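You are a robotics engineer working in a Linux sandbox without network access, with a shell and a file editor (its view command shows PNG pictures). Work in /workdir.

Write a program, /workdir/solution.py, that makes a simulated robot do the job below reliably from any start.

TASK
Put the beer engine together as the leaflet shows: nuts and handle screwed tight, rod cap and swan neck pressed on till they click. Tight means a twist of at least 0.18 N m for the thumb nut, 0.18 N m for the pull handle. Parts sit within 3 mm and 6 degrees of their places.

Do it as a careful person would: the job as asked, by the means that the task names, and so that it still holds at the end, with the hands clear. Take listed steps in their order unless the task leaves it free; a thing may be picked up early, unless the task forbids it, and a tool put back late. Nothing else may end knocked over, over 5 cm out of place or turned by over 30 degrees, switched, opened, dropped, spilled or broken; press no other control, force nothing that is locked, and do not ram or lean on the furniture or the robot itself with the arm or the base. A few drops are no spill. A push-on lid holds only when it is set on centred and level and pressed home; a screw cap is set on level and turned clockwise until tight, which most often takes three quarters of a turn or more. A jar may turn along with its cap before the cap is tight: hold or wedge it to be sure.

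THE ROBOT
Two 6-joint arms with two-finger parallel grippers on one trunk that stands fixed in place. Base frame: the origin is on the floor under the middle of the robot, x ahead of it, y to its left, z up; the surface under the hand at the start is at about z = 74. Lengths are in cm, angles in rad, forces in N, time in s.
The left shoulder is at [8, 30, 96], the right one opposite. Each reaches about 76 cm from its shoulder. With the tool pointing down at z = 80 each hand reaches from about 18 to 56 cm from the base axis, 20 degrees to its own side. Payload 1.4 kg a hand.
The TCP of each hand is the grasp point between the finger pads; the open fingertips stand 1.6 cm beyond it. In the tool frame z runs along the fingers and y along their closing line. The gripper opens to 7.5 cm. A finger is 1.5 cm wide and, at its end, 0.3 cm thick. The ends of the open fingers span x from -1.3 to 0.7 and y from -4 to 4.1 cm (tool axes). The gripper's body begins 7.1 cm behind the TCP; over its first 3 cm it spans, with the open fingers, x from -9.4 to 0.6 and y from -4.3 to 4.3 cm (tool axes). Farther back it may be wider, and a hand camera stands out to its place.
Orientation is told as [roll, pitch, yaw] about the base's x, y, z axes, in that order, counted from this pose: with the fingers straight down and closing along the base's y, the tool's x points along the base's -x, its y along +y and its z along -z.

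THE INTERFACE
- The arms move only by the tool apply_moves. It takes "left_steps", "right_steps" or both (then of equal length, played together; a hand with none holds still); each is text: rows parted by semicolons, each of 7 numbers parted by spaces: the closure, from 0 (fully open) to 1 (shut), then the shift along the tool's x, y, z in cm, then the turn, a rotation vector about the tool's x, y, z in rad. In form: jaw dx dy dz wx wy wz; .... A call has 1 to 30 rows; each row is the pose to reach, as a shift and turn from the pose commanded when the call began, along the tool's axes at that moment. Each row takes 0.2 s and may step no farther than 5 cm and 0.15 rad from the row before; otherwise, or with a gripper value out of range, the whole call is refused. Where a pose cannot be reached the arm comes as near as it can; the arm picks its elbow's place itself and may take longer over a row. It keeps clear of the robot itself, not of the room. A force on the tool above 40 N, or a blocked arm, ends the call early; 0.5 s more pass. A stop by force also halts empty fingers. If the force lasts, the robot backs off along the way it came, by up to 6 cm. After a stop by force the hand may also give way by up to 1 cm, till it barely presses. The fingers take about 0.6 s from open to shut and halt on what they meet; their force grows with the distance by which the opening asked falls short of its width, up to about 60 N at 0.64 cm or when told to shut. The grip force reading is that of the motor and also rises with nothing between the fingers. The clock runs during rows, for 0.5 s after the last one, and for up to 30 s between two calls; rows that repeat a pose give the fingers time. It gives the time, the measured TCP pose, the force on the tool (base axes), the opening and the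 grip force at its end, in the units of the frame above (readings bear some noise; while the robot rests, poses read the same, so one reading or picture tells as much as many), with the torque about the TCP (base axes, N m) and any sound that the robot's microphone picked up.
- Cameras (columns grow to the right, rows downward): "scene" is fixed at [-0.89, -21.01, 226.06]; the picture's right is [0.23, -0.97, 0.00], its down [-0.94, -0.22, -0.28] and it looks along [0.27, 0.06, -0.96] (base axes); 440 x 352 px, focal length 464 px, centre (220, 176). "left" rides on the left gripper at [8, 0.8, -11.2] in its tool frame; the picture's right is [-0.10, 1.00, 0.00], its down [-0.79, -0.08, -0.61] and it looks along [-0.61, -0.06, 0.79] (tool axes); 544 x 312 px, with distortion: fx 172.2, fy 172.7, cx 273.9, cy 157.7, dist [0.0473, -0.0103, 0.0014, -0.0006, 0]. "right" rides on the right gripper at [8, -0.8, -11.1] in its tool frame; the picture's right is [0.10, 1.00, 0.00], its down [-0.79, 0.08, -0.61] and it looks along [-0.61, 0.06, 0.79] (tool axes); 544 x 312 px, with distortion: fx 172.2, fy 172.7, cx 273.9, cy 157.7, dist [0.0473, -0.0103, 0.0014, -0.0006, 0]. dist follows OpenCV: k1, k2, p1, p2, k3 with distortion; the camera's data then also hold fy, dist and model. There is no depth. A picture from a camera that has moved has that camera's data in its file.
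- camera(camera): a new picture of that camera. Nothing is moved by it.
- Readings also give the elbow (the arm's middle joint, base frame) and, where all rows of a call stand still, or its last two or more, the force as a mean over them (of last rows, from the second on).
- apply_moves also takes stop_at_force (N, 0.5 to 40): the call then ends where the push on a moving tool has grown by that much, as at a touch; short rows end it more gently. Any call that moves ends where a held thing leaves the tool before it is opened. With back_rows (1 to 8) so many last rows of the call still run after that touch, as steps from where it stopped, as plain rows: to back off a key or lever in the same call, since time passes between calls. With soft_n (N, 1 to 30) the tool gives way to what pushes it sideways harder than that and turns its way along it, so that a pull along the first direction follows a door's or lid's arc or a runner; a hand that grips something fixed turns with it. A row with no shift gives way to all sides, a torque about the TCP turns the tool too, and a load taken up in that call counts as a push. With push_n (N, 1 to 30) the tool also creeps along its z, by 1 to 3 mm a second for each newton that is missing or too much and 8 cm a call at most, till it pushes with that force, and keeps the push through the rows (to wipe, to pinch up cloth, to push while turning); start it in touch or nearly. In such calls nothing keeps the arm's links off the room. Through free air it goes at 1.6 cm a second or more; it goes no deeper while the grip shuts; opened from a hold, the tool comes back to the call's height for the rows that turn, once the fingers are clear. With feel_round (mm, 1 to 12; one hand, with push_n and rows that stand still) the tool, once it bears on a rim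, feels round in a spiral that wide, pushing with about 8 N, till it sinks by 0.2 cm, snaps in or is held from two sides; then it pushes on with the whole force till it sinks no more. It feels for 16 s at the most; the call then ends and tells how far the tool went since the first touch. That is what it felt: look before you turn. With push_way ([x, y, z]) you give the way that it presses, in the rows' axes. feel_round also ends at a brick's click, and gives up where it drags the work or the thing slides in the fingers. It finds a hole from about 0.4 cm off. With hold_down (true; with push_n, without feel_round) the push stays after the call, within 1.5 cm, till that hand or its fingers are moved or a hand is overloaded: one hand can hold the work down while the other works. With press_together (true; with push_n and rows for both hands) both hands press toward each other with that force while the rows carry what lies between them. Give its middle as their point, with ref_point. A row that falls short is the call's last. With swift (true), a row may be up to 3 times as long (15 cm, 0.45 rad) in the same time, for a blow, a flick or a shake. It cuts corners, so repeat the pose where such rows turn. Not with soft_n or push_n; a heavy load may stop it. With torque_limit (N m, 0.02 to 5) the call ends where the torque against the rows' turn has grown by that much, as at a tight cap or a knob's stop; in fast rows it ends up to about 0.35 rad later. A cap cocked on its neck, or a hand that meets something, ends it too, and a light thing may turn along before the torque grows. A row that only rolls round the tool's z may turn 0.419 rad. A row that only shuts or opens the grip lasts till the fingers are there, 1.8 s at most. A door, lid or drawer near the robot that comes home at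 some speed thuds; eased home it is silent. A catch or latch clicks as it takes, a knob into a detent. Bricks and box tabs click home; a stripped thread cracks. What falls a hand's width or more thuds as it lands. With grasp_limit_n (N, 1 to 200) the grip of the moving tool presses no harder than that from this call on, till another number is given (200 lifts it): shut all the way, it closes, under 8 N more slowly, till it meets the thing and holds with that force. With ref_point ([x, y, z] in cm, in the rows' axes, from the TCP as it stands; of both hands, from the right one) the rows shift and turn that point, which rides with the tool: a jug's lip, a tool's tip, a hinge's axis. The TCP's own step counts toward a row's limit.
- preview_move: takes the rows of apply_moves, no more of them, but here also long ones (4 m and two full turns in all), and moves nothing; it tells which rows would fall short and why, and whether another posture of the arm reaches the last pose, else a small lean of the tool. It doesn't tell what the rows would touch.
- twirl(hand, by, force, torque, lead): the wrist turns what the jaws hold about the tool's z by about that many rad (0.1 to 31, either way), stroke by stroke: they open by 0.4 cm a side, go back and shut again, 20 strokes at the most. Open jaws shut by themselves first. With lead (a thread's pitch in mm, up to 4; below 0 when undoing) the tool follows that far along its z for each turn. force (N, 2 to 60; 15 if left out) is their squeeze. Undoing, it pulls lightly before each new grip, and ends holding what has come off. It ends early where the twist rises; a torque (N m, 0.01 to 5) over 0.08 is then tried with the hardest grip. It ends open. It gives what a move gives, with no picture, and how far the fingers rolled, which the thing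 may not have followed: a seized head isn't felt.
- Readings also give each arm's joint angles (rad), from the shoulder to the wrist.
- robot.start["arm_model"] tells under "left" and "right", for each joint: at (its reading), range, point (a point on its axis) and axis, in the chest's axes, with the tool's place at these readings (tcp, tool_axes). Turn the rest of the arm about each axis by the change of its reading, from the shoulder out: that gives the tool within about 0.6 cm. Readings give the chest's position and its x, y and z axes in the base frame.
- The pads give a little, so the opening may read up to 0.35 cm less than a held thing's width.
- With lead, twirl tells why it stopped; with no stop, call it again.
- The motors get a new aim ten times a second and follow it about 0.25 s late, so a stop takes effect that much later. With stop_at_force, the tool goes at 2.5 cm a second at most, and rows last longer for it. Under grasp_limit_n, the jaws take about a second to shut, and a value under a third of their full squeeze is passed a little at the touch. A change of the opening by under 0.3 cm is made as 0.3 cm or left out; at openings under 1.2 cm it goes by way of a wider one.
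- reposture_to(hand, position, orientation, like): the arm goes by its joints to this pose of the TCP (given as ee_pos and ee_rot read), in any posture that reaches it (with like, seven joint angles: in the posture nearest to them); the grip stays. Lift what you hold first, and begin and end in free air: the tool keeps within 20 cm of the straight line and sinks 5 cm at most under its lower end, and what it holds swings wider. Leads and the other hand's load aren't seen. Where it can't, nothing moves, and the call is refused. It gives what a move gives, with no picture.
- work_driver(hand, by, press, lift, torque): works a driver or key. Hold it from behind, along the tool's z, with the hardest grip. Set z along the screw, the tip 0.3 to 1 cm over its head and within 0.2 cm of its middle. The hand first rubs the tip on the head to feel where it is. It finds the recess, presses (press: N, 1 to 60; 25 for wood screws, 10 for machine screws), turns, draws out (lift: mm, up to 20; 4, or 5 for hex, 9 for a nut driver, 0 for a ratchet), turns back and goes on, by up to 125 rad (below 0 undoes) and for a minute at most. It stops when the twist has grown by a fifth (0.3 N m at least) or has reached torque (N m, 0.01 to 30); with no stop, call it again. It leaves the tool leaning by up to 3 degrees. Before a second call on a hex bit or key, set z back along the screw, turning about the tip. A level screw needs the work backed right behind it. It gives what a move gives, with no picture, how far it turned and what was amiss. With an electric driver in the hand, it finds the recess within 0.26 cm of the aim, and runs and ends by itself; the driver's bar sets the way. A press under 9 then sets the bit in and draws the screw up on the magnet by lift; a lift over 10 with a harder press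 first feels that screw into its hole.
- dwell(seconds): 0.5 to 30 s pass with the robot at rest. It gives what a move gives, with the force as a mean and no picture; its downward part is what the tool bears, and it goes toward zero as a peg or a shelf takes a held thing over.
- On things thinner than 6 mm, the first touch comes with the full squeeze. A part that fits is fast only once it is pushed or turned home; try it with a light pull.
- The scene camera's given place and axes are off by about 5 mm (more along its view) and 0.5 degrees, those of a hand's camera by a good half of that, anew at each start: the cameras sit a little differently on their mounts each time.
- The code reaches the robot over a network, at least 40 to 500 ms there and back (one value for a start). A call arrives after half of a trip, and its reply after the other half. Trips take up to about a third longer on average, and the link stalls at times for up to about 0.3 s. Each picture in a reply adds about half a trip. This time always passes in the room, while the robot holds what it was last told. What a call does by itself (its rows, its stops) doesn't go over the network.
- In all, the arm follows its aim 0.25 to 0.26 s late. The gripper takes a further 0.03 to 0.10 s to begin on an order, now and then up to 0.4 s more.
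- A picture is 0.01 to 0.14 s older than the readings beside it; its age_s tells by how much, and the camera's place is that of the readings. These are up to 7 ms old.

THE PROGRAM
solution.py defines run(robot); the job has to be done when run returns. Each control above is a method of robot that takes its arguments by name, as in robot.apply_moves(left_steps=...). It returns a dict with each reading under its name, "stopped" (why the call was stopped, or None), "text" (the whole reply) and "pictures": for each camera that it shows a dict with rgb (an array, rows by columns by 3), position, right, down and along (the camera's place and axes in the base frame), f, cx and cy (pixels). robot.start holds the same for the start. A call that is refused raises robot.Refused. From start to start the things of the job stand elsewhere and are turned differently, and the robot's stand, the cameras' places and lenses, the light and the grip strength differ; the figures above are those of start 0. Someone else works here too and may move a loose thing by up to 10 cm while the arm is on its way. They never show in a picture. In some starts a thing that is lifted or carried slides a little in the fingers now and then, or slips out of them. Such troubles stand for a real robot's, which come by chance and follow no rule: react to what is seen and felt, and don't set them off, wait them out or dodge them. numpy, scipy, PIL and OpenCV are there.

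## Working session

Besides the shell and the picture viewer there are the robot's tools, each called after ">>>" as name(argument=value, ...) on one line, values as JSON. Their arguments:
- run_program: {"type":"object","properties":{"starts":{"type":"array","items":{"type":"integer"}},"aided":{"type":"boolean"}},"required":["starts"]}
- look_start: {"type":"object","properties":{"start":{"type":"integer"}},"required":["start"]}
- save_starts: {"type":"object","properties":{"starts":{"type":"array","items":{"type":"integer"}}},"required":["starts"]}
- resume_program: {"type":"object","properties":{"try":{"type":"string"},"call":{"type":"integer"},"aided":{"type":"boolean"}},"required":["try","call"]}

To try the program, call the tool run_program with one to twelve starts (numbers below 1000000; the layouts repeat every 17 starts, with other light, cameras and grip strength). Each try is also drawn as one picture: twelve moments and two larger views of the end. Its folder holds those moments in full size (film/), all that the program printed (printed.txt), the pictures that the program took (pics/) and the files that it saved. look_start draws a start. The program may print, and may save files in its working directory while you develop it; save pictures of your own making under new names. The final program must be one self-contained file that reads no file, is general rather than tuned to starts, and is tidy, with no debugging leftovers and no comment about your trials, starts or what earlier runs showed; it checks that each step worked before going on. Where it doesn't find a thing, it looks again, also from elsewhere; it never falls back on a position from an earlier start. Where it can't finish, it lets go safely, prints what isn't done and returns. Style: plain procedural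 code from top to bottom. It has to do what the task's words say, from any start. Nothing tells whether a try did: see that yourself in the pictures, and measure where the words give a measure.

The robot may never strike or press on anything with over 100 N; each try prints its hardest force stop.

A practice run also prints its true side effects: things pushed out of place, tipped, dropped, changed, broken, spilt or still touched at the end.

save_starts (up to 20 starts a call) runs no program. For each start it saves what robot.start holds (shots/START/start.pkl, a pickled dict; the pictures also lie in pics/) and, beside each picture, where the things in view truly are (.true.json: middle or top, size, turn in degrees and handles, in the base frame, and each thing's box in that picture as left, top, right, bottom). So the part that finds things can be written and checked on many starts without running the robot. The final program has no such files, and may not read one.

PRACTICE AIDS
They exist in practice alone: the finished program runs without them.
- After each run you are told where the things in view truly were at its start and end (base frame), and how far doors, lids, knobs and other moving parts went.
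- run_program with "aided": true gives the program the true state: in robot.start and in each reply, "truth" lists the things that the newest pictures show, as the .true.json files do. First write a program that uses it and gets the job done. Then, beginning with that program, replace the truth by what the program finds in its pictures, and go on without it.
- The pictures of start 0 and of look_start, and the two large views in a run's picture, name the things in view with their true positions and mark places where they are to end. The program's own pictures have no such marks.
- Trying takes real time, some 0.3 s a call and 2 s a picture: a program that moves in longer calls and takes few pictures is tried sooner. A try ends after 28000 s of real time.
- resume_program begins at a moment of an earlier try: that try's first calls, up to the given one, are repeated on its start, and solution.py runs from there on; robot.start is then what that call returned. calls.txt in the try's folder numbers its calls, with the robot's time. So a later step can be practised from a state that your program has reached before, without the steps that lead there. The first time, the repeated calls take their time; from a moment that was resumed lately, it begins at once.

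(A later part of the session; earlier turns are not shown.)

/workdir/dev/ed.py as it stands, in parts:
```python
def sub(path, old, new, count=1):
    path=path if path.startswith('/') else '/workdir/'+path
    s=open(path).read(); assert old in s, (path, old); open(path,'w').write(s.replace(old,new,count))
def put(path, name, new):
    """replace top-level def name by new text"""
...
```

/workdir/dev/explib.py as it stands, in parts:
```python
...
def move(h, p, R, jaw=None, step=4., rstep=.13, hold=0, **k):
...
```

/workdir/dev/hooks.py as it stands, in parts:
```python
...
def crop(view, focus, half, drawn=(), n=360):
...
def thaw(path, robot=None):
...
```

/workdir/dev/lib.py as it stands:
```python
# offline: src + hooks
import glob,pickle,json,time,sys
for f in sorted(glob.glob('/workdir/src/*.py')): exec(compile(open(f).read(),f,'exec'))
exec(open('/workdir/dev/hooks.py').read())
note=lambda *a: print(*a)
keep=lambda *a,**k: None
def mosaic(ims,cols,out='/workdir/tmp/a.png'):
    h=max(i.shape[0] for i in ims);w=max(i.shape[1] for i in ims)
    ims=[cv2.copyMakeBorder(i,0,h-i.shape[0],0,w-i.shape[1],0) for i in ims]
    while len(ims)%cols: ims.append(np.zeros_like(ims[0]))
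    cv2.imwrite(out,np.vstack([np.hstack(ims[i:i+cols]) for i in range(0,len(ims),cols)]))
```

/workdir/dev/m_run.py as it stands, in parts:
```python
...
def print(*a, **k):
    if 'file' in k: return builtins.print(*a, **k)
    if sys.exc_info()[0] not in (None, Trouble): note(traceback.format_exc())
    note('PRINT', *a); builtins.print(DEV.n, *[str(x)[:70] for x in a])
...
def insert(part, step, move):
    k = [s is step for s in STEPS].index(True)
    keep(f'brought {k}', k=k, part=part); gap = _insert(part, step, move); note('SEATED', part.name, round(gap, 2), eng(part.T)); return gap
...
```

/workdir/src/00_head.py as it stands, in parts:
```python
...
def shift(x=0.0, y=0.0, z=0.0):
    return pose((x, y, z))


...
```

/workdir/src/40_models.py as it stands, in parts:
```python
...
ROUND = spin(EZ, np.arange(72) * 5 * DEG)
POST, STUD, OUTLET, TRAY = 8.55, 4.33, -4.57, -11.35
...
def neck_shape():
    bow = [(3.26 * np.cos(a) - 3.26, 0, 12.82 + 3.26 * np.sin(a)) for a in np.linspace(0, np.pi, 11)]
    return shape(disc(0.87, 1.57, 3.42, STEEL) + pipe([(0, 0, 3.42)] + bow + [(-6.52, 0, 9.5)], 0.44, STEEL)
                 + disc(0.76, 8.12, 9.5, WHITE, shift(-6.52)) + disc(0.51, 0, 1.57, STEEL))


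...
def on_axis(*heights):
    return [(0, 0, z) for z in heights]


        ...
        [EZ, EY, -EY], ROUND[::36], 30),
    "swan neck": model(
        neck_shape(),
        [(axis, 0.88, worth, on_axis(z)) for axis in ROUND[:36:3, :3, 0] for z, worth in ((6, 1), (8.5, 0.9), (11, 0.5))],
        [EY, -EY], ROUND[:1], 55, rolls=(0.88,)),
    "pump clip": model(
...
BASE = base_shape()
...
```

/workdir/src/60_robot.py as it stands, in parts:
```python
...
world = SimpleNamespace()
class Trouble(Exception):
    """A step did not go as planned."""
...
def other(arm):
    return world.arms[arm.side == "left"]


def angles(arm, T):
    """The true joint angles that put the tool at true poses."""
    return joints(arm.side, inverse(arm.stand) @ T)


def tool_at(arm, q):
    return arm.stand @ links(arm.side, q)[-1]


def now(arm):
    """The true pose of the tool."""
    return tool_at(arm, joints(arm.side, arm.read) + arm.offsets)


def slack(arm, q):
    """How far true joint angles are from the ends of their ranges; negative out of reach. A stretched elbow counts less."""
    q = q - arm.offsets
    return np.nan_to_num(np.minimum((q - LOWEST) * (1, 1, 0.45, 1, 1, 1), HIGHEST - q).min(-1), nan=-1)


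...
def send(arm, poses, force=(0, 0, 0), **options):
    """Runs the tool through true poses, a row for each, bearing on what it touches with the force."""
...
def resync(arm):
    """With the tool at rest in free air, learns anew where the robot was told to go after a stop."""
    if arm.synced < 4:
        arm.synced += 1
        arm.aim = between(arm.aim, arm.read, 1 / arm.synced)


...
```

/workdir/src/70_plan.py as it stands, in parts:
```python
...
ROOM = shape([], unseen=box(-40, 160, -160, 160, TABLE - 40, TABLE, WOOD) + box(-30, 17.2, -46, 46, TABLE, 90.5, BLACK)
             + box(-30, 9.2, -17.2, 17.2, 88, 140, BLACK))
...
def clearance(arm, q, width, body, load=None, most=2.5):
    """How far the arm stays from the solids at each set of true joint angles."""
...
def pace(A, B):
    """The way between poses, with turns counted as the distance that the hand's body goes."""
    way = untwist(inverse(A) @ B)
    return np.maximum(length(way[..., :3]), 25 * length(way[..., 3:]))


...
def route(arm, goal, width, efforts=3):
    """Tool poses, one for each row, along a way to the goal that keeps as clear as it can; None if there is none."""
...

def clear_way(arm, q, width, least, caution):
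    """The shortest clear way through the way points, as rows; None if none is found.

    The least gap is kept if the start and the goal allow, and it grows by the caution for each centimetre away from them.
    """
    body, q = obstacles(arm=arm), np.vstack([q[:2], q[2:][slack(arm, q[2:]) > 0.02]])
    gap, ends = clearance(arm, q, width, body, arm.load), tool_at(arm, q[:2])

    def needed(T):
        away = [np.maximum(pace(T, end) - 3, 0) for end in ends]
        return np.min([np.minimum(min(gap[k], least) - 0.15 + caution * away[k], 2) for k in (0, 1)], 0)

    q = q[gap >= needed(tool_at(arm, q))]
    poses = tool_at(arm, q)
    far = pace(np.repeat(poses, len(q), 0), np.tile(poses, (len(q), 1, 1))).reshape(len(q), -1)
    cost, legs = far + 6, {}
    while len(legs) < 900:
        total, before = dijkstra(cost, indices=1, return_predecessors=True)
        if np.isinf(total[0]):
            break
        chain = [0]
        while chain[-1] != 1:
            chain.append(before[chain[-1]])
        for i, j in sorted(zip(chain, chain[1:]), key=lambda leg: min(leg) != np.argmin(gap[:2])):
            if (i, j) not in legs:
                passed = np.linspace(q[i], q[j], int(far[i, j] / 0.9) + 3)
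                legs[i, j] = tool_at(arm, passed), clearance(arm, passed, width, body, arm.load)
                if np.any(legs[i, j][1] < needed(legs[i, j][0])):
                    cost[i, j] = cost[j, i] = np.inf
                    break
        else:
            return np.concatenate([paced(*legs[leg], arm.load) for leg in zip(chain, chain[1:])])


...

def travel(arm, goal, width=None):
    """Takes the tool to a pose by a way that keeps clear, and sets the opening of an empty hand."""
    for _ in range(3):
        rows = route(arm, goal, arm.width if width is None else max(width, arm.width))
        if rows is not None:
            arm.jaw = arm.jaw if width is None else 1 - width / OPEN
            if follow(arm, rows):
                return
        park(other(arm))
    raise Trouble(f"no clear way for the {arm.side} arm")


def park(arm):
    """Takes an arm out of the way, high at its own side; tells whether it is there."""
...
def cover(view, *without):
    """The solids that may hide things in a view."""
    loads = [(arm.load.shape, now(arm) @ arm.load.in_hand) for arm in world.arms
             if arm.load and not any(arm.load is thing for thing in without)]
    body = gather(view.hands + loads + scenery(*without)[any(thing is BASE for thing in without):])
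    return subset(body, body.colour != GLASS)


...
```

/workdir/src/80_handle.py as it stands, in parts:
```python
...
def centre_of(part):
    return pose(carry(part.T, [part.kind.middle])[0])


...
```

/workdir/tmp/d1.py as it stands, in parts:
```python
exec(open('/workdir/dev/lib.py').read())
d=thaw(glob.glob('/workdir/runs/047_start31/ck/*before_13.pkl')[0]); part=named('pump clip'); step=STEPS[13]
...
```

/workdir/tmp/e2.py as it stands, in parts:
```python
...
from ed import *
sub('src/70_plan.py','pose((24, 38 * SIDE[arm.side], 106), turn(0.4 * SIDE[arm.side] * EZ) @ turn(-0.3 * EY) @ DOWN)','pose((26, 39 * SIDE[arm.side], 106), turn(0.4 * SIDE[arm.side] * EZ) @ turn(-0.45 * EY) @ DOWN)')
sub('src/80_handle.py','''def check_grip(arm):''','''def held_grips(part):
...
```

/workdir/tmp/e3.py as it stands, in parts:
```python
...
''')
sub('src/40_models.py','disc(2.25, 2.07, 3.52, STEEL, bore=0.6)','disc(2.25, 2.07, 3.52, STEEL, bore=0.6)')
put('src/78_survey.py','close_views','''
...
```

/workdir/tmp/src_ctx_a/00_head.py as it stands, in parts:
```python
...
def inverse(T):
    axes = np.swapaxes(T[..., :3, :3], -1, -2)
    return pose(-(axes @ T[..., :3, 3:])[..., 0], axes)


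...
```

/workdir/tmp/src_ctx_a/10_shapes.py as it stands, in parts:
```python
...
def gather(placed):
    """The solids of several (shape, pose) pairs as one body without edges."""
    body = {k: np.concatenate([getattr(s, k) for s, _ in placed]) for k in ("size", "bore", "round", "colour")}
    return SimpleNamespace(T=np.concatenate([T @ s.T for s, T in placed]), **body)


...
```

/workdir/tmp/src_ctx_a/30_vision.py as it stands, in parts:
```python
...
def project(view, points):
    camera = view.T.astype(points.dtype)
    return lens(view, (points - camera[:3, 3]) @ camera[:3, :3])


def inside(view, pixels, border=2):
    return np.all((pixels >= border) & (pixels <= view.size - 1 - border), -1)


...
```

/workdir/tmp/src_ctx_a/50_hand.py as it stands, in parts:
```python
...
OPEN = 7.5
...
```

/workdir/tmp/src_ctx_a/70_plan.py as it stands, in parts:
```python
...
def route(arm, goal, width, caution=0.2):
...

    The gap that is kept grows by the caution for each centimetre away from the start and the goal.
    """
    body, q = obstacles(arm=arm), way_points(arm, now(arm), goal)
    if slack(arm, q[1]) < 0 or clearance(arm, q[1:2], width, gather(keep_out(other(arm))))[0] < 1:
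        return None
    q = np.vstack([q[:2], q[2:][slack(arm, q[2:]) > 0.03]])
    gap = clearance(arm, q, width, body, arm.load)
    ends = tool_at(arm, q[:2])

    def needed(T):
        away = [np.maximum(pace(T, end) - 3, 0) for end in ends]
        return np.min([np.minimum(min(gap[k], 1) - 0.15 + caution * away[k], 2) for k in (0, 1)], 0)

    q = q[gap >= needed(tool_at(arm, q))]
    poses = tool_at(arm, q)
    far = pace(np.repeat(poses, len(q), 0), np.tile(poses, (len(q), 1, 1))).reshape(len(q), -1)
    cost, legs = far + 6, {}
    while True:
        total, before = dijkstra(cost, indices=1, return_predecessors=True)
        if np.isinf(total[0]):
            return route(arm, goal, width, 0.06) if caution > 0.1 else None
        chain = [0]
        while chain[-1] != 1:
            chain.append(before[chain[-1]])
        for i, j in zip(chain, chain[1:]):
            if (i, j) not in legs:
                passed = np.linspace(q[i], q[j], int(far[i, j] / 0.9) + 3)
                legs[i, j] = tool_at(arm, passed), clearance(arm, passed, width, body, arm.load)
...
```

```bash
cd /workdir && python3 dev/lg.py 47:32 1358 1384 all | cut -c1-130; cat src/78_survey.py; ls runs/047_start32/ck | grep -A3 "^136"
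```

```text
== 047_start32
1358 CHECK pump clip [8.68 .1 16.21] z[-1.3 -5.6] yaw-.5 sc [.49 .49] e-t [-.06 -.01 -.01] tt 6 z [89.9, 98.7]
1358 STEP 14 pull handle (534, 318)
1358 PLAN pull handle right score 1.10 final True width 3.64 tilt 65 az 30 G [-.72 . 13.51]
1359  . r 11 at [37.98 -4.21 23.93] F [3 0 0] w 6.78 
1360 sight .32 [101] stand [.97 .76 .26] e-t [.18 .27 -.02] tt 5 z [75.9, 95.3]
1361  . r 3 at [38.19 -3.89 17.38] F [0 2 0] w 6.78 
1362 PRINT pull handle: the pull handle is not where it was
1363  . l 16 at [-51.62 -36.35 31.58] F [1 1 2] w 7.44 
1364  . r 12 at [26.61 -36.04 31.92] F [-1 0 -2] w 6.78 
1365  . l 6 at [-45.47 -29.81 27.39] F [-1 0 -1] w 7.44 
1367  . l 3 at [-38.29 -27.21 27.31] F [1 0 1] w 7.44 
1369  . l 15 at [-59.59 -53.18 20.59] F [0 0 1] w 7.44 
1371  . l 12 at [-48.65 -30.7 26.43] F [1 1 0] w 7.44 
1373  . l 6 at [-51.82 -41.43 30.15] F [0 0 -1] w 7.44 
1375  . l 11 at [-31.61 -9.72 26.44] F [-4 2 -2] w 7.44 
1377  . l 10 at [-51.89 -36.66 27.16] F [0 0 -3] w 7.44 
1379  . l 6 at [-51.52 -36.27 31.52] F [2 0 2] w 7.44 
1380  . r 5 at [21.28 -28.04 28.12] F [-2 0 0] w 7.5 heard: thud, thud, thud
1382  . r 4 at [26.68 -37.56 28.03] F [0 0 -1] w 7.5 
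1384  . r 7 at [12.96 -19.3 28.05] F [-6 -1 -3] w 7.5 


# ---------------------------------------------------------------- surveying the table

def new_thing(name, body, T, sunk=0):
    """A thing on the table. A part comes free by its lift, and may lean by about so many radians."""
    return SimpleNamespace(name=name, shape=body, T=T, kind=KINDS.get(name), placed=False, sure=True, failures=[], doubts=0,
                           merit=0, lift=(sunk + 2.5) * EZ, lean=0.025 if sunk else 0.008)


UNSEEN = new_thing("unseen things", shape([], unseen=box(15, 100, -90, 90, TABLE, 96, GLASS)
                                          + box(66, 100, -90, 90, TABLE, 101, GLASS)), np.eye(4))


def picture_from(arm, tools):
    """A list with a picture from the first of the tool poses that the arm finds a way to, or an empty one."""
    for tool in tools:
        rows = route(arm, tool, OPEN)
        if rows is not None:
            arm.jaw = 0.0
            follow(arm, rows)
            return [look(arm)]
    return []


def table_views(arm):
    """Pictures that together show all of the arm's half of the table from near by."""
    cells = np.array([(x, SIDE[arm.side] * y, TABLE) for x in range(21, 80, 5) for y in range(0, 68, 5)])
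    foci = cells[world.chance.permutation(len(cells))[:12]]
    tools, eyes = (np.concatenate(column) for column in zip(*(
        viewpoints(arm, focus, (27, 31, 36, 44), (45, 60, 74, 88), obstacles(arm=arm)) for focus in foci)))
    shown = in_picture(arm, tools, cells) * (30 / length(eyes[:, None] - cells)) ** 3
    views, covered = [], np.zeros(len(cells))
    for _ in range(7):
        gain = (1 - np.exp(-shown)) @ np.exp(-1.5 * covered) * (1 - 0.002 * pace(tools, now(arm)))
        views += picture_from(arm, tools[np.argsort(-gain)[:24:6]])
        covered += shown[pace(tools, now(arm)).argmin()]
        shown[length(eyes - (now(arm) @ arm.mount)[:3, 3]) < 7] = 0
    return views


def close_views(part):
    """Pictures of a part from near by and from several sides."""
    focus = centre_of(part)[:3, 3]
    arm, views = world.arms[int(focus[1] < 0)], []
    park(other(arm))
    tools, eyes = viewpoints(arm, focus, (16, 20, 25, 32, 42), (20, 35, 50, 65), obstacles(arm=arm))
    hiding, around = gather(scenery(part)), focus + (2 + part.kind.span.max() / 2) * DIRECTIONS
    worth = np.array([0.1 + (first_hits(hiding, eye, focus[None], 0.4).min() > 0.95) for eye in eyes])
    worth *= in_picture(arm, tools, around).mean(1) ** 4 / length(eyes - focus) ** 2
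    for _ in range(3):
        views += picture_from(arm, tools[np.argsort(-worth)[:24:6]])
        worth *= length(unit(eyes - focus) - unit((now(arm) @ arm.mount)[:3, 3] - focus))
    return views


def survey(pictures_of):
    """Takes pictures with each arm in turn, keeping above anything that may stand on the table."""
    world.things.append(UNSEEN)
    try:
        views = [view for arm in world.arms if park(other(arm)) for view in pictures_of(arm)]
        park(world.arms[-1])
        return views
    finally:
        world.things = [thing for thing in world.things if thing is not UNSEEN]


def learn_from(views):
    """Calibrates the arms by views, and puts each view where it was truly taken from."""
    for view in views * 2:
        sight_engine(view)
        calibrate()
    for view in views:
        arm = view.arm
        view.tool = tool_at(arm, joints(arm.side, view.read) + arm.offsets)
        view.T, view.hands[0] = view.tool @ arm.mount, (view.hands[0][0], view.tool)
        locate(view, CAMERA_PLAY)


def find_large(views, name, body):
    """The best fit of a large thing that stands on the table."""
    thing = new_thing(name, body, None)
    return examine(views, thing, guesses(views, thing)[:4], (0.7, 0.7, 0, 0, 0, 0.04))[0]


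def rank(views, part, poses):
    """Puts a part at the best fit near the poses, and notes whether another way of lying fits nearly as well."""
    fits = examine(views, part, poses)
    for found in fits:
        found.merit *= 1 if found.T[2, :3] @ part.kind.rests[0, 2, :3] > 0.95 else 0.8
    best = max(fits, key=lambda found: found.merit)
    axes = slice(2 if len(part.kind.spins) > 1 else 0, 3)
    rivals = [found.merit for found in fits if np.abs(found.T - best.T)[:3, axes].max() > 0.4]
    part.T, part.merit, part.sure = best.T, best.merit, best.merit > 1.25 * max(rivals + [0.18])
    return fits


def look_closer(part, fits):
    """Checks the places of the fits from near by, till one of them clearly shows the part."""
    middles, best = carry(np.array([found.T for found in fits]), [part.kind.middle]), (0, part.T)
    for i in peaks(np.array([found.merit for found in fits]), middles, 5, 3):
        part.T = fits[i].T
        views = close_views(part)
        read_colours(views, part)
        grid = TABLE_GRID[length((TABLE_GRID - middles[i])[:, :2]) < 5]
        if views and len(grid):
            rank(views, part, [part.T, *guesses(views, part, np.repeat(grid, 8, 0))])
            best = max(best, (part.merit, part.T), key=lambda entry: entry[0])
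        if best[0] > 0.24:
            break
    (part.merit, part.T), part.sure = best, best[0] > 0.15


def find_things(views):
    """Finds the table, what stands on it, and the parts."""
    read_colours(views)
    world.table = find_table(views)
    read_colours(views)
    for name, body, held in HOLDERS:
        found = find_large(views, name, merge([(body, np.eye(4))] + [(KINDS[part].shape, at) for part, at, _ in held]))
        if found.score < 0.2:
            raise Trouble(f"the {name} is not in sight")
        world.things.append(new_thing(name, body, found.T))
        world.things += [new_thing(part, KINDS[part].shape, found.T @ at, sunk) for part, at, sunk in held]
    for name, shown, room in BYSTANDERS:
        found = find_large(views, name, shown)
        if found.score > 0.2:
            world.things.append(new_thing(name, room, found.T))
    loose = []
    for name in LOOSE_PARTS:
        if len(loose) in (0, 4, 9):
            read_colours(views)
        part = new_thing(name, KINDS[name].shape, None)
        loose.append((part, rank(views, part, guesses(views, part))))
        world.things.append(part)
    for part, fits in loose:
        if not part.sure:
            look_closer(part, fits)


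def get_bearings():
    """Finds the engine, calibrates the arms by it, and finds all the other things."""
    world.engine, world.things, world.table = shift(z=-TABLE), [], table_top((17, -76), (100, 76))
    world.errors, world.doubt, world.sightings = np.zeros(36), np.eye(36), {}
    for arm in world.arms:
        glide(arm, shift(z=max(102 - arm.read[2, 3], 0)) @ now(arm), 3)
    views = survey(table_views)
    for arm in world.arms:
        find_mount(arm, [view for view in views if view.arm is arm])
    read_colours(views)
    world.engine = world.guess = find_large(views, "engine", BASE).T
    views += survey(lambda arm: engine_views(arm, 4, (24, 30, 37, 45, 53), (30, 42, 55, 68)))
    learn_from(views)
    if min(sum(seer is arm for seer, _, _ in world.sightings.values()) for arm in world.arms) < 4:
        raise Trouble("the engine is not in sight")
    find_things(views)
    for arm in world.arms:
        park(other(arm))
        learn_from(engine_views(arm, 3, (22, 30, 40, 50), (10, 20)))
1360_v_sight_pull_handle.pkl
1362_trouble.pkl
1394_resurvey.pkl
1400_v_close_pull_handle.pkl
1402_v_sight_pull_handle.pkl
```

```bash
cd /workdir && ls runs/047_start32/ runs/047_start32/film; ls runs/047_start32/pics | tail -5; grep -n "^\[13[5-8][0-9] " runs/047_start32/log.txt | cut -c1-30 | awk '{print $1,$2}' | sed 's/.*\[//' | uniq | tr '\n' ';'; sed -n 1355,1382p runs/047_start32/calls.txt | cut -c1-100
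```

```text
runs/047_start32/:
calls.txt
ck
film
film.png
log.txt
moves.txt
pics
printed.txt
snaps
solution.py

runs/047_start32/film:
00_0s.png
01_57s.png
02_145s.png
03_231s.png
04_367s.png
05_576s.png
06_937s.png
07_1159s.png
08_1434s.png
09_1763s.png
10_2170s.png
11_2641s.png
988_left.png
990_left.json
990_left.png
995_left.json
995_left.png
1350 2365s;1351 2365s;1353 2365s;1354 2367s;1355 2369s;1356 2370s;1358 2370s;1359 2374s;1360 2374s;1361 2376s;1362 2376s;1363 2380s;1364 2383s;1365 2386s;1367 2387s;1369 2391s;1371 2395s;1373 2397s;1375 2400s;1377 2403s;1379 2405s;1380 2407s;1382 2409s;1384 2411s;1386 2415s;1388 2418s;1355 2368.6 s apply_moves
1356 2370.0 s apply_moves
1357 2370.2 s camera
1358 2370.5 s camera
1359 2374.3 s apply_moves
1360 2374.5 s camera
1361 2376.0 s apply_moves
1362 2376.1 s camera
1363 2380.2 s apply_moves
1364 2383.3 s apply_moves
1365 2385.7 s apply_moves
1366 2385.9 s camera
1367 2387.3 s apply_moves
1368 2387.5 s camera
1369 2391.3 s apply_moves
1370 2391.5 s camera
1371 2394.8 s apply_moves
1372 2394.9 s camera
1373 2396.9 s apply_moves
1374 2397.1 s camera
1375 2400.1 s apply_moves
1376 2400.2 s camera
1377 2403.0 s apply_moves
1378 2403.2 s camera
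1379 2405.2 s apply_moves
1380 2407.3 s apply_moves
1381 2407.5 s camera
1382 2409.1 s apply_moves
```

```bash
cd /workdir && cat > tmp/e1.py <<'E'
exec(open('/workdir/dev/lib.py').read())
ims=[]
for f in ('1358_v_check_pump_clip','1360_v_sight_pull_handle','1394_resurvey'):
    d=thaw(f'/workdir/runs/047_start32/ck/{f}.pkl')
    focus=(world.engine@shift(POST,-1.5,18))[:3,3]
    for i,v in enumerate(d['views']):
        if inside(v,project(v,focus[None]))[0]:
            im=crop(v,focus,7,n=280); cv2.putText(im,f'{f[:4]} {i} {v.arm.side}',(3,13),0,.5,(0,255,0),1); ims.append(im)
mosaic(ims,4)
E
OMP_NUM_THREADS=1 python3 tmp/e1.py
```

```text
(no output)
```

View /workdir/tmp/a.png

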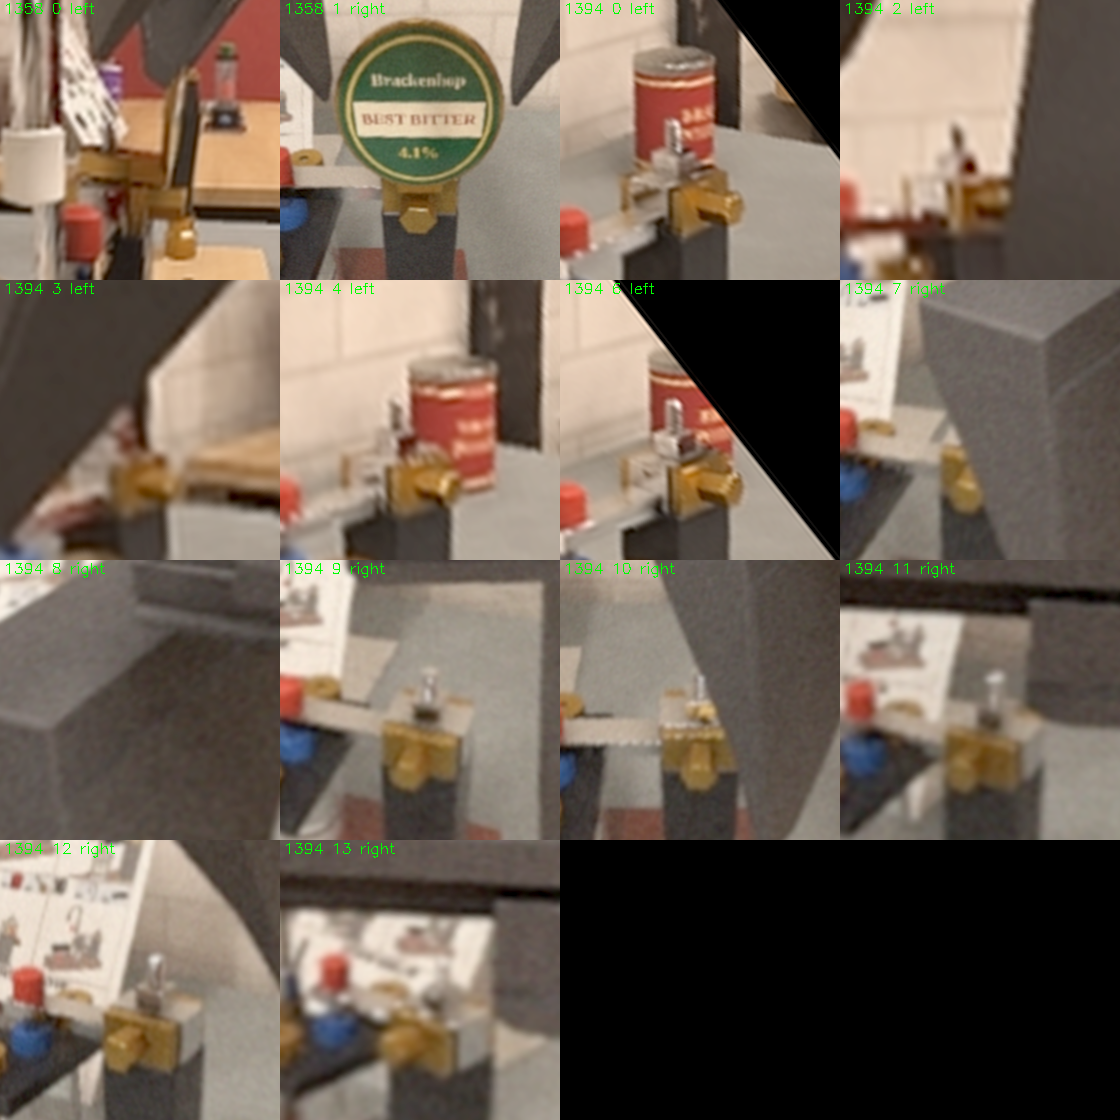

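```bash
cd /workdir && python3 - <<'E'
import sys; sys.path.insert(0,'dev')
from ed import *
f='src/70_plan.py'
sub(f,'''    gap, ends = clearance(arm, q, width, body, arm.load), tool_at(arm, q[:2])

    def needed(T):
        away = [np.maximum(pace(T, end) - 3, 0) for end in ends]
        return np.min([np.minimum(min(gap[k], least) - 0.15 + caution * away[k], 2) for k in (0, 1)], 0)

''','''    ends = tool_at(arm, q[:2])

    def room(q):
        T = tool_at(arm, q)
        widths = np.select([setting_out(T, *ends), setting_out(T, *ends[::-1])], [arm.width, width], max(arm.width, width))
        return clearance(arm, q, widths, body, arm.load)

    def needed(T):
        away = [np.maximum(pace(T, end) - 3, 0) for end in ends]
        return np.min([np.minimum(min(gap[k], least) - 0.15 + caution * away[k], 2) for k in (0, 1)], 0)

    gap = room(q)
''')
sub(f,'tool_at(arm, passed), clearance(arm, passed, width, body, arm.load)','tool_at(arm, passed), room(passed)')
sub(f,'def clear_way(','''def setting_out(T, start, goal):
    """Which poses on a way are so near its start that the jaws have to stay as they are."""
    return pace(T, start) < min(9, 0.6 * pace(start, goal))


def clear_way(''')
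put(f,'follow','''
def follow(arm, rows, width=None):
    """Runs along a route, setting the opening if given, and comes to rest; tells whether the tool got to its end."""
    rows, arm.lag = np.array([now(arm), *rows, rows[-1]]), np.zeros(6)
    changed = np.cumsum(~setting_out(rows[:-1], rows[0], rows[-1])) > 0
    send(arm, rows[1:], jaws=None if width is None else np.where(changed, 1 - width / OPEN, arm.jaw))
    resync(arm)
    return pace(now(arm), rows[-1]) < 3
''')
put(f,'travel','''
def travel(arm, goal, width=None):
    """Takes the tool to a pose by a way that keeps clear, and sets the opening of an empty hand."""
    for _ in range(3):
        rows = route(arm, goal, arm.width if width is None else width)
        if rows is not None and follow(arm, rows, width):
            return
        park(other(arm))
    raise Trouble(f"no clear way for the {arm.side} arm")
''')
sub(f,'''        if rows is not None:
            arm.jaw = 0.0
            if follow(arm, rows):
                return
''','''        if rows is not None and follow(arm, rows, OPEN):
            return
''')
sub('src/78_survey.py','''        rows = route(arm, tool, OPEN)
        if rows is not None:
            arm.jaw = 0.0
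            follow(arm, rows)
''','''        rows = route(arm, tool, OPEN, 2)
        if rows is not None:
            follow(arm, rows, OPEN)
''')
E
for s in 17 20 24 26 27 28 31 32 33; do echo "== $s"; grep "swan neck" runs/047_start$s/log.txt | grep "PLAN\|measure\|CHECK" | sed -n '1p;$p;x;$p' | sed 's/^\[\([0-9]*\) [^]]*\]/\1/; s/scores.*true tilt/tt/; s/| sup.*//; s/swan neck//' | cut -c1-130;  grep "swan neck" runs/047_start$s/log.txt | grep "measure" | grep -o "yaw[-0-9.]* sc\|yaw [-0-9.]* (" | tr -d 'a-z(\n'; echo; done
```

```text
== 17
1104 PLAN  right score 1.07 final True width 0.88 tilt 50 az 75 G [ 0.91 -0.24  6.66]
1141 CHECK  [-4.59  0.08 10.64] z[ 0.1 -0.2] yaw1.1 tt 0 yaw -86.0 (est -88) z [84.8, 101.3]
1136 measure  [-4.51  0.02 10.52] z[-0.3 -0.3] yaw2.4 tt 0 yaw -86.0 (est -87) z [84.8, 101.3] 
2.5  -83.0 0.4  -85.0 0.2  -85.0 1.5  -85.0 2.4  -86.0 
== 20
955 PLAN  left score 1.08 final True width 0.88 tilt 60 az 30 G [ 0.35 -0.61  6.18]
1022 CHECK  [-4.73  0.19 10.73] z[ 0.9 -1.6] yaw-1.1 tt 0 yaw -89.0 (est -91) z [84.8, 101.3]
1017 measure  [-4.75  0.23 10.73] z[ 0.8 -1. ] yaw-0.4 tt 0 yaw -89.0 (est -90) z [84.8, 101.3] 
2.9  -88.0 -0.5  -91.0 -0.0  -90.0 -0.2  -90.0 -0.0  -90.0 0.2  -90.0 0.0  -90.0 0.0  -90.0 -0.3  -90.0 -0.7  -90.0 -0.4  -89.0 
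== 24
1260 PLAN  left score 1.07 final True width 0.88 tilt 60 az 30 G [ 0.35 -0.61  6.18]
1314 CHECK  [-4.72  0.16 10.68] z[ 0.4 -1.1] yaw0.2 tt 0 yaw -87.0 (est -89) z [84.8, 101.3]
1309 measure  [-4.72  0.22 10.95] z[ 1.  -1.8] yaw1.5 tt 0 yaw -87.0 (est -88) z [84.8, 101.3] 
-0.0  -89.0 -0.3  -89.0 0.2  -89.0 0.4  -88.0 0.2  -88.0 0.6  -88.0 1.5  -87.0 
== 26
1432 PLAN  left score 0.94 final True width 0.88 tilt 80 az 30 G [ 0.36 -0.63  8.42]
1484 CHECK  [-4.67  0.14 10.72] z[ 0.2 -1.3] yaw0.4 tt 0 yaw -88.0 (est -90) z [84.8, 101.3]
1479 measure  [-4.69  0.2  10.76] z[ 0.9 -2.4] yaw1.0 tt 0 yaw -88.0 (est -89) z [84.8, 101.3] 
-0.9  -90.0 -0.4  -90.0 -0.4  -90.0 -0.0  -89.0 -0.2  -89.0 0.8  -88.0 1.0  -88.0 
== 27
977 PLAN  left score 1.06 final True width 0.88 tilt 60 az 30 G [ 0.35 -0.61  6.18]
1023 CHECK  [-4.66  0.15 10.71] z[ 0.5 -1.2] yaw-0.0 tt 0 yaw -89.0 (est -90) z [84.8, 101.3]
1018 measure  [-4.71  0.28 10.73] z[-0.3 -0.5] yaw0.3 tt 0 yaw -89.0 (est -89) z [84.8, 101.3] 
-0.1  -90.0 -0.3  -90.0 0.1  -90.0 -0.1  -90.0 0.6  -89.0 0.3  -89.0 
== 28
956 PLAN  right score 0.95 final True width 0.88 tilt 60 az 75 G [ 1.01 -0.27  8.99]
1002 CHECK  [-4.81  0.01 10.72] z[2.3 0.9] yaw2.3 tt 0 yaw -84.0 (est -88) z [84.8, 101.3]
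997 measure  [-4.86  0.02 10.8 ] z[ 2.9 -0.1] yaw0.3 tt 0 yaw -84.0 (est -90) z [84.8, 101.3] 
-2.1  -90.0 -0.2  -87.0 -0.3  -87.0 -0.4  -87.0 -0.9  -86.0 1.0  -84.0 0.3  -84.0 
== 31
1869 PLAN  left score 1.07 final True width 0.88 tilt 65 az 30 G [ 0.54 -0.94  6.4 ]
1915 CHECK  [-4.76  0.11 10.77] z[ 0.3 -0.7] yaw0.6 tt 0 yaw -89.0 (est -89) z [84.8, 101.3]
1910 measure  [-4.83  0.26 10.78] z[ 0.8 -1.2] yaw0.5 tt 0 yaw -89.0 (est -89) z [84.8, 101.3] 
-0.6  -91.0 -0.8  -91.0 -0.4  -90.0 0.5  -89.0 0.6  -89.0 0.5  -89.0 
== 32
1258 PLAN  right score 0.93 final True width 0.88 tilt 55 az 60 G [ 0.87 -0.5   6.58]
1309 CHECK  [-4.74 -0.21 10.77] z[2.8 4. ] yaw7.0 tt 0 yaw -80.0 (est -83) z [84.8, 101.3]
1304 measure  [-4.46 -0.13 10.66] z[ 0.6 -0.1] yaw5.2 tt 0 yaw -80.0 (est -85) z [84.8, 101.3] 
-1.2  -83.0 -0.4  -82.0 -0.2  -82.0 -1.3  -81.0 1.5  -79.0 5.2  -80.0 
== 33
1096 PLAN  right score 0.97 final True width 0.88 tilt 55 az 60 G [ 0.87 -0.5   6.58]
1147 CHECK  [-4.76  0.12 10.66] z[ 0.9 -1. ] yaw0.0 tt 0 yaw -88.0 (est -90) z [84.8, 101.3]
1142 measure  [-4.83  0.1  10.81] z[ 1.6 -0.3] yaw-0.4 tt 0 yaw -88.0 (est -90) z [84.8, 101.3] 
0.2  -90.0 -0.3  -91.0 -0.2  -90.0 -0.4  -90.0 -0.5  -90.0 0.4  -89.0 -0.4  -88.0 
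```

```bash
cd /workdir && cat > tmp/h1.py <<'E'
exec(open('/workdir/dev/lib.py').read())
ims=[]
for s in (17,28,32,33,24,26):
    f=sorted(glob.glob(f'/workdir/runs/047_start{s}/ck/*v_measure_swan_neck.pkl'))[1]
    d=thaw(f); p=d['part']
    for i,v in enumerate(d['views']):
        im=crop(v,centre_of(p)[:3,3],11,[(p.shape,p.T,cover(v,p))],n=300); e=(inverse(world.engine)@v.T)[:3,3]; cv2.putText(im,f'{s} {v.arm.side} {e.round()}',(3,13),0,.5,(0,255,0),1); ims.append(im)
mosaic(ims,4)
E
OMP_NUM_THREADS=1 python3 tmp/h1.py
```

```text
(no output)
```

View /workdir/tmp/a.png

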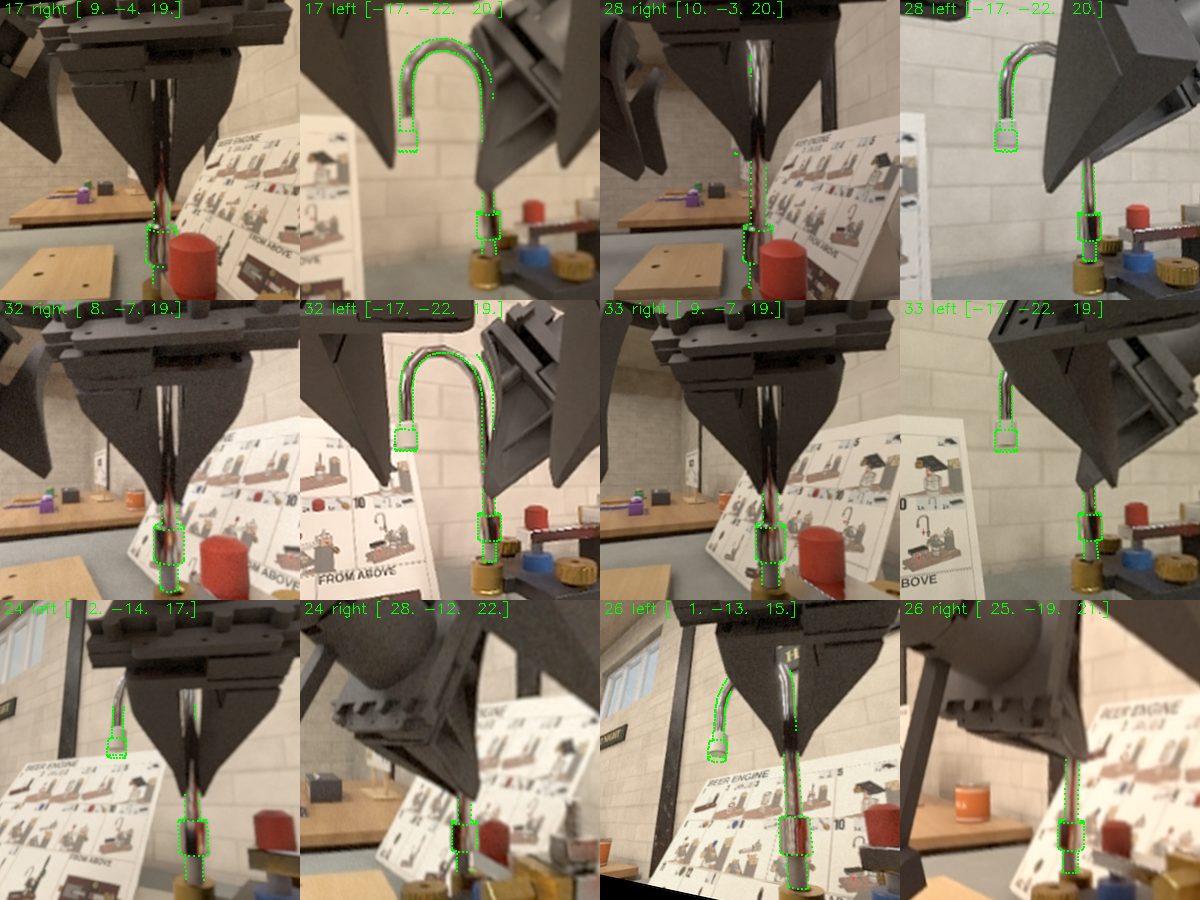

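```bash
cd /workdir && python3 - <<'E'
import sys; sys.path.insert(0,'dev')
from ed import *
sub('src/40_models.py','''        neck_shape(),
        [(axis, 0.88, worth, on_axis(z)) for axis in ROUND[:36:3, :3, 0] for z, worth in ((6, 1), (8.5, 0.9), (11, 0.5))],
''','''        neck_shape(),  # Best gripped so that the hand's own camera sees which way the spout points.
        [(ROUND[a // 5, :3, 0], 0.88, worth * {0: 0.3, 15: 0.6, 30: 1}.get(a, 0.12), on_axis(z))
         for a in range(0, 180, 15) for z, worth in ((6, 1), (8.5, 0.9), (11, 0.5))],
''')
E
(OMP_NUM_THREADS=1 python3 dev/feas.py all 12 > tmp/feas12.txt 2>&1 &) ; python3 dev/lg.py 47:26 1010 1432 | grep -v "^[0-9]* sight\| own " | sed 's/ z \[.*\]$//; s/(the readings.*//; s/stopped in row.*hand)://' | cut -c1-120 | head -64
```

```text
== 047_start26
1010 CHECK pivot pin [8.55 2.37 14.72] z[-. -57.3] yaw-.0 sc [.29 .46] e-t [.23 -.08 -.08] tt 90
1010 STEP 11 drip catcher (391, 194)
1010 PLAN drip catcher left score .60 final True width 5.6 tilt 51 az -82 G [-.66 . 2.2]
1020 load .51 [89] e-t [.26 -.18 .07] tt 1
1023 load .45 [89] e-t [.02 -.19 -.07] tt 10
1025 INHAND drip catcher [-.02 -.01 -.06] [.4 -1. -1.3]
1025 m [-11.63 .09 4.47] z[.5 -8.6] yaw1.0 sc [.34 .44 .51 .35] e-t [.17 -.01 -.06] tt 10 z [78.0, 81.1] 
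1028 m [-11.45 -.08 3.25] z[.4 -9.1] yaw0.7 sc [.34 .42 .51 .4] e-t [.19 -.09 -.09] tt 10 z [76.7, 79.9] 
1034 m [-11.39 .1 2.99] z[3.9 -10.2] yaw0.7 sc [.32 .38 .51 .34] e-t [.15 -. -.06] tt 12 z [76.2, 79.9] 
1037 m [-11.01 -.17 3.46] z[.1 -9.9] yaw-.3 sc [.34 .39 .51 .44] e-t [.19 -.12 -.08] tt 11 z [76.9, 80.1] 
1040 m [-11.37 -.03 3.57] z[. -10.2] yaw-.2 sc [.34 .4 .51 .42] e-t [.22 -.16 -.07] tt 11 z [77.0, 80.2] 
1048 m [-11.24 .11 3.07] z[3.1 -9.9] yaw0.7 sc [.33 .49 .51 .36] e-t [.16 -.24 .02] tt 12 z [76.2, 79.9] 
1051 m [-11.22 -.1 3.48] z[.6 -9.7] yaw0.1 sc [.37 .56 .51 .43] e-t [.16 -.22 -.06] tt 11 z [76.9, 80.1] 
1054 m [-11.38 -.2 3.36] z[-.3 -10.] yaw-.1 sc [.36 .56 .52 .37] e-t [.16 -.24 .02] tt 11 z [76.7, 79.9] 
1061 m [-11.47 .13 2.97] z[4.6 -9.9] yaw0.7 sc [.38 .59 .51 .41] e-t [.19 -.14 -.07] tt 12 z [76.2, 79.9] 
1064 m [-11.28 -.02 3.66] z[-.5 -10.2] yaw-.3 sc [.37 .51 .51 .39] e-t [.13 -.24 .02] tt 11 z [77.1, 80.1] 
1072 m [-11.69 .39 2.97] z[4.7 -10.] yaw1.0 sc [.37 .47 .51 .39] e-t [.14 .08 -.07] tt 11 z [76.2, 79.9] 
1075 m [-11.58 .24 3.99] z[.7 -10.2] yaw0.5 sc [.39 .49 .51 .44] e-t [.19 -.16 -.05] tt 10 z [77.4, 80.6] 
1078 m [-11.58 .33 4.] z[.8 -9.8] yaw0.7 sc [.39 .48 .51 .46] e-t [.19 -.16 -.04] tt 10 z [77.5, 80.5] 
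1088 m [-11.66 .54 3.64] z[2.2 -9.6] yaw2.2 sc [.37 .47 .52 .38] e-t [.2 -.01 -.1] tt 11 z [77.0, 80.3] 
1091 m [-11.5 .08 3.83] z[1.2 -10.] yaw0.6 sc [.39 .47 .51 .39] e-t [.14 -.15 -.01] tt 11 z [77.2, 80.4] 
1094 m [-11.55 .05 4.06] z[.3 -9.2] yaw0.1 sc [.38 .48 .51 .44] e-t [.11 -.18 -.08] tt 10 z [77.6, 80.6] 
1098  . l 1 at [-12.35 .2 5.55] F [-3 -2 13] w 5.57  the force on the tool passed its limit at 42 N 
1098 PRINT drip catcher: the left arm  the force on the tool passed its limit at 42 N 
1100 load .52 [88] e-t [.34 -.01 .49] tt 11
1103 load .56 [88] e-t [.15 -.07 .06] tt 18
1105 INHAND drip catcher [.12 .02 -.19] [.5 16. -1.4]
1105 m [-11.51 -.41 4.73] z[.5 -17.8] yaw0.7 sc [.37 .57 .44 .28] e-t [.31 -.03 -.04] tt 18 z [77.8, 81.6] 
1108 m [-11.36 -.43 4.08] z[.2 -19.] yaw0.1 sc [.42 .61 .44 .28] e-t [.27 -.07 -.1] tt 20 z [77.2, 81.0] 
1111 m [-11.3 -.28 4.02] z[.2 -19.6] yaw0.0 sc [.42 .61 .44 .3] e-t [.21 -.14 -.07] tt 20 z [77.1, 80.9] 
1114 m [-11.33 -.2 4.04] z[.1 -19.6] yaw0.1 sc [.42 .6 .44 .26] e-t [.29 -.1 -.05] tt 20 z [77.1, 80.9] 
1121 m [-11.47 .25 3.69] z[2. -20.9] yaw0.7 sc [.35 .61 .44 .25] e-t [.12 -.09 -.1] tt 22 z [76.6, 80.8] 
1124 m [-11.46 .17 4.23] z[.1 -20.9] yaw-.1 sc [.39 .66 .44 .18] e-t [.24 -.17 -.06] tt 22 z [77.2, 81.2] 
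1127 m [-11.39 .24 4.28] z[-. -20.3] yaw0.2 sc [.39 .65 .44 .26] e-t [.22 -.24 -.11] tt 21 z [77.3, 81.2] 
1135 m [-11.44 .34 3.67] z[2.2 -20.5] yaw0.5 sc [.34 .61 .44 .3] e-t [.12 -.13 -.12] tt 22 z [76.6, 80.8] 
1138 m [-11.41 .29 4.12] z[.6 -21.5] yaw0.0 sc [.4 .66 .44 .26] e-t [.25 -.12 -.08] tt 22 z [77.1, 81.1] 
1141 m [-11.45 .23 4.33] z[-.2 -21.] yaw-.3 sc [.39 .61 .44 .26] e-t [.2 -.18 -.07] tt 22 z [77.3, 81.3] 
1150 m [-11.46 .52 3.73] z[2.3 -21.7] yaw1.0 sc [.32 .6 .44 .31] e-t [.08 -.11 -.17] tt 23 z [76.6, 80.9] 
1153 m [-11.43 .31 4.31] z[.1 -22.4] yaw-.1 sc [.4 .63 .44 .24] e-t [.15 -.2 -.09] tt 23 z [77.2, 81.3] 
1156 m [-11.43 .26 4.32] z[-.1 -23.2] yaw-.2 sc [.39 .63 .44 .24] e-t [.19 -.2 -.09] tt 24 z [77.2, 81.4] 
1166 m [-11.52 .67 4.02] z[2.6 -23.7] yaw1.7 sc [.35 .58 .44 .28] e-t [.19 -.05 -.09] tt 25 z [76.8, 81.2] 
1169 m [-11.45 .34 4.46] z[.6 -23.1] yaw0.3 sc [.39 .63 .44 .21] e-t [.17 -.19 -.05] tt 24 z [77.4, 81.5] 
1172 m [-11.55 .32 4.53] z[.3 -22.9] yaw0.2 sc [.39 .6 .45 .23] e-t [.15 -.08 -.08] tt 24 z [77.5, 81.6] 
1180 m [-11.48 .68 3.92] z[3. -22.8] yaw1.9 sc [.31 .57 .44 .32] e-t [.11 -.09 -.08] tt 24 z [76.7, 81.1] 
1183 m [-11.5 .49 4.58] z[.4 -23.5] yaw0.6 sc [.39 .61 .44 .22] e-t [.22 -.14 -.13] tt 25 z [77.5, 81.7] 
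1186 m [-11.56 .45 4.58] z[.3 -22.9] yaw0.2 sc [.39 .55 .44 .23] e-t [.19 -.08 -.13] tt 24 z [77.5, 81.7] 
1195 m [-11.76 .74 3.86] z[3.1 -21.6] yaw1.5 sc [.24 .58 .44 .3] e-t [.1 .18 -.14] tt 24 z [76.7, 81.1] 
1198 m [-11.45 .52 4.38] z[1. -22.7] yaw0.3 sc [.39 .62 .44 .24] e-t [.15 -.19 -.13] tt 24 z [77.3, 81.4] 
1201 m [-11.55 .54 4.54] z[.4 -22.4] yaw0.4 sc [.38 .56 .44 .23] e-t [.18 -.09 -.06] tt 23 z [77.5, 81.6] 
1205  . l 4 at [-12.44 .9 6.08] F [-5 0 8] w 5.57  the force on the tool passed its limit at 42 N 
1205 PRINT drip catcher: the left arm  the force on the tool passed its limit at 42 N 
1207 load .57 [88] e-t [.4 .02 .49] tt 23
1222 rank 3 drip catcher [39. .3 75.3] tilt 0 yaw -19 merit .45 sure True err [.5 -. .3] tt 0 yaw 161.0 [.45 .45 .45 .38
1222 PLAN drip catcher left score .63 final True width 5.6 tilt 56 az -83 G [-1.31 -. 2.14]
1233 load .41 [92] e-t [.22 .05 .23] tt 1
1236 load .41 [93] e-t [.12 .58 -.15] tt 9
1238 INHAND drip catcher [-.3 -.01 .48] [1. -1.1 -1.1]
1238 m [-10.76 -.41 4.56] z[-1.1 -8.] yaw-179.7 sc [.37 .32 .49 .38] e-t [.16 -.04 -.08] tt 9 z [78.1, 81.0] 
1241 m [-11.24 -.37 3.46] z[-.4 -9.2] yaw-179.9 sc [.36 .33 .51 .34] e-t [.09 -.07 -.07] tt 11 z [76.9, 80.0] 
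1244 m [-11.31 -.03 3.6] z[-. -9.8] yaw179.8 sc [.36 .33 .5 .35] e-t [.11 -.01 -.03] tt 11 z [77.0, 80.2] 
1251 m [-11.22 .14 3.06] z[2.8 -10.6] yaw-179.5 sc [.37 .45 .51 .29] e-t [.17 -.24 .01] tt 12 z [76.2, 79.9] 
1254 m [-11.46 .01 3.36] z[.6 -10.5] yaw-179.9 sc [.37 .48 .5 .38] e-t [.14 -.27 .01] tt 11 z [76.7, 80.0] 
1261 m [-11.3 .11 3.05] z[2.9 -9.5] yaw-179.4 sc [.37 .47 .51 .33] e-t [.06 -.27 .01] tt 11 z [76.2, 79.8] 
```

```bash
cd /workdir && cat > tmp/h1.py <<'E'
exec(open('/workdir/dev/lib.py').read())
ims=[]
for n in (1034,1072):
    d=thaw(f'/workdir/runs/047_start26/ck/{n}_v_measure_drip_catcher.pkl'); p=d['part']; arm=p.move.arm
    for i,half in ((0,7),(1,7),(1,22)):
        v=d['views'][i]
        im=crop(v,centre_of(p)[:3,3],half,[(p.shape,p.T,cover(v,p))] if half<10 else [],n=400); ims.append(im)
    q=angles(arm,now(arm))[None]
    print(q,slack(arm,q),{t.name:clearance(arm,q,arm.width,gather([(t.shape,t.T)]),most=6)[0].round(1) for t in world.things if t is not p and not t.placed},clearance(arm,q,arm.width,gather([(BASE,world.engine)]),most=6),clearance(arm,q,arm.width,gather([(ROOM,np.eye(4))]),most=6))
mosaic(ims,3)
E
OMP_NUM_THREADS=1 python3 tmp/h1.py; python3 dev/lg.py 47:26 1028 1034 all | cut -c1-100; cat tmp/feas12.txt
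```

```text
[[-0.2   1.25  0.77  0.72 -0.8   1.3 ]] [0.16] {'parts block': np.float32(2.7), 'swan neck': np.float32(1.5), 'peg board': np.float32(6.0), 'pull handle': np.float32(6.0), 'leaflet': np.float32(6.0), 'tin': np.float32(6.0), 'pump clip': np.float32(6.0)} [0.88] [2.95]
[[-0.14  1.28  0.82  0.59 -1.03  1.28]] [0.18] {'parts block': np.float32(-0.8), 'swan neck': np.float32(0.6), 'peg board': np.float32(6.0), 'pull handle': np.float32(6.0), 'leaflet': np.float32(6.0), 'tin': np.float32(6.0), 'pump clip': np.float32(6.0)} [0.75] [1.24]
== 047_start26
1028 m [-11.45 -.08 3.25] z[.4 -9.1] yaw0.7 sc [.34 .42 .51 .4] e-t [.19 -.09 -.09] tt 10 z [76.7, 7
1029  . l 5 at [-11.89 -.34 5.14] F [-2 2 3] w 5.54 
1030  . l 1 at [-11.82 -.35 4.94] F [-4 1 5] w 5.57 
1031  . l 1 at [-11.81 -.33 4.94] F [7 0 6] w 5.54 
1032  . l 1 at [-11.84 -.37 4.89] F [5 1 8] w 5.54 
1034 m [-11.39 .1 2.99] z[3.9 -10.2] yaw0.7 sc [.32 .38 .51 .34] e-t [.15 -. -.06] tt 12 z [76.2, 79
0 12:r0.47t55a30w0.88 1s
1 12:l0.86t60a30w0.88 0s
2 12:l0.82t55a30w0.88 0s
3 12:l0.89t60a30w0.88 0s
4 12:l0.89t60a30w0.88 0s
5 12:l0.73t80a30w0.88 0s
6 12:l0.90t60a30w0.88 0s
7 12:l0.88t65a30w0.88 0s
8 12:l0.89t60a30w0.88 0s
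9 12:l0.76t80a30w0.88 0s
10 12:l0.89t60a30w0.88 0s
11 12:l0.47t70a15w0.88 0s
12 12:l0.90t60a30w0.88 0s
13 12:l0.90t60a30w0.88 0s
14 12:l0.88t60a30w0.88 0s
15 12:r0.44t60a30w0.88 0s
16 12:r0.47t55a30w0.88 0s
rss 111
```

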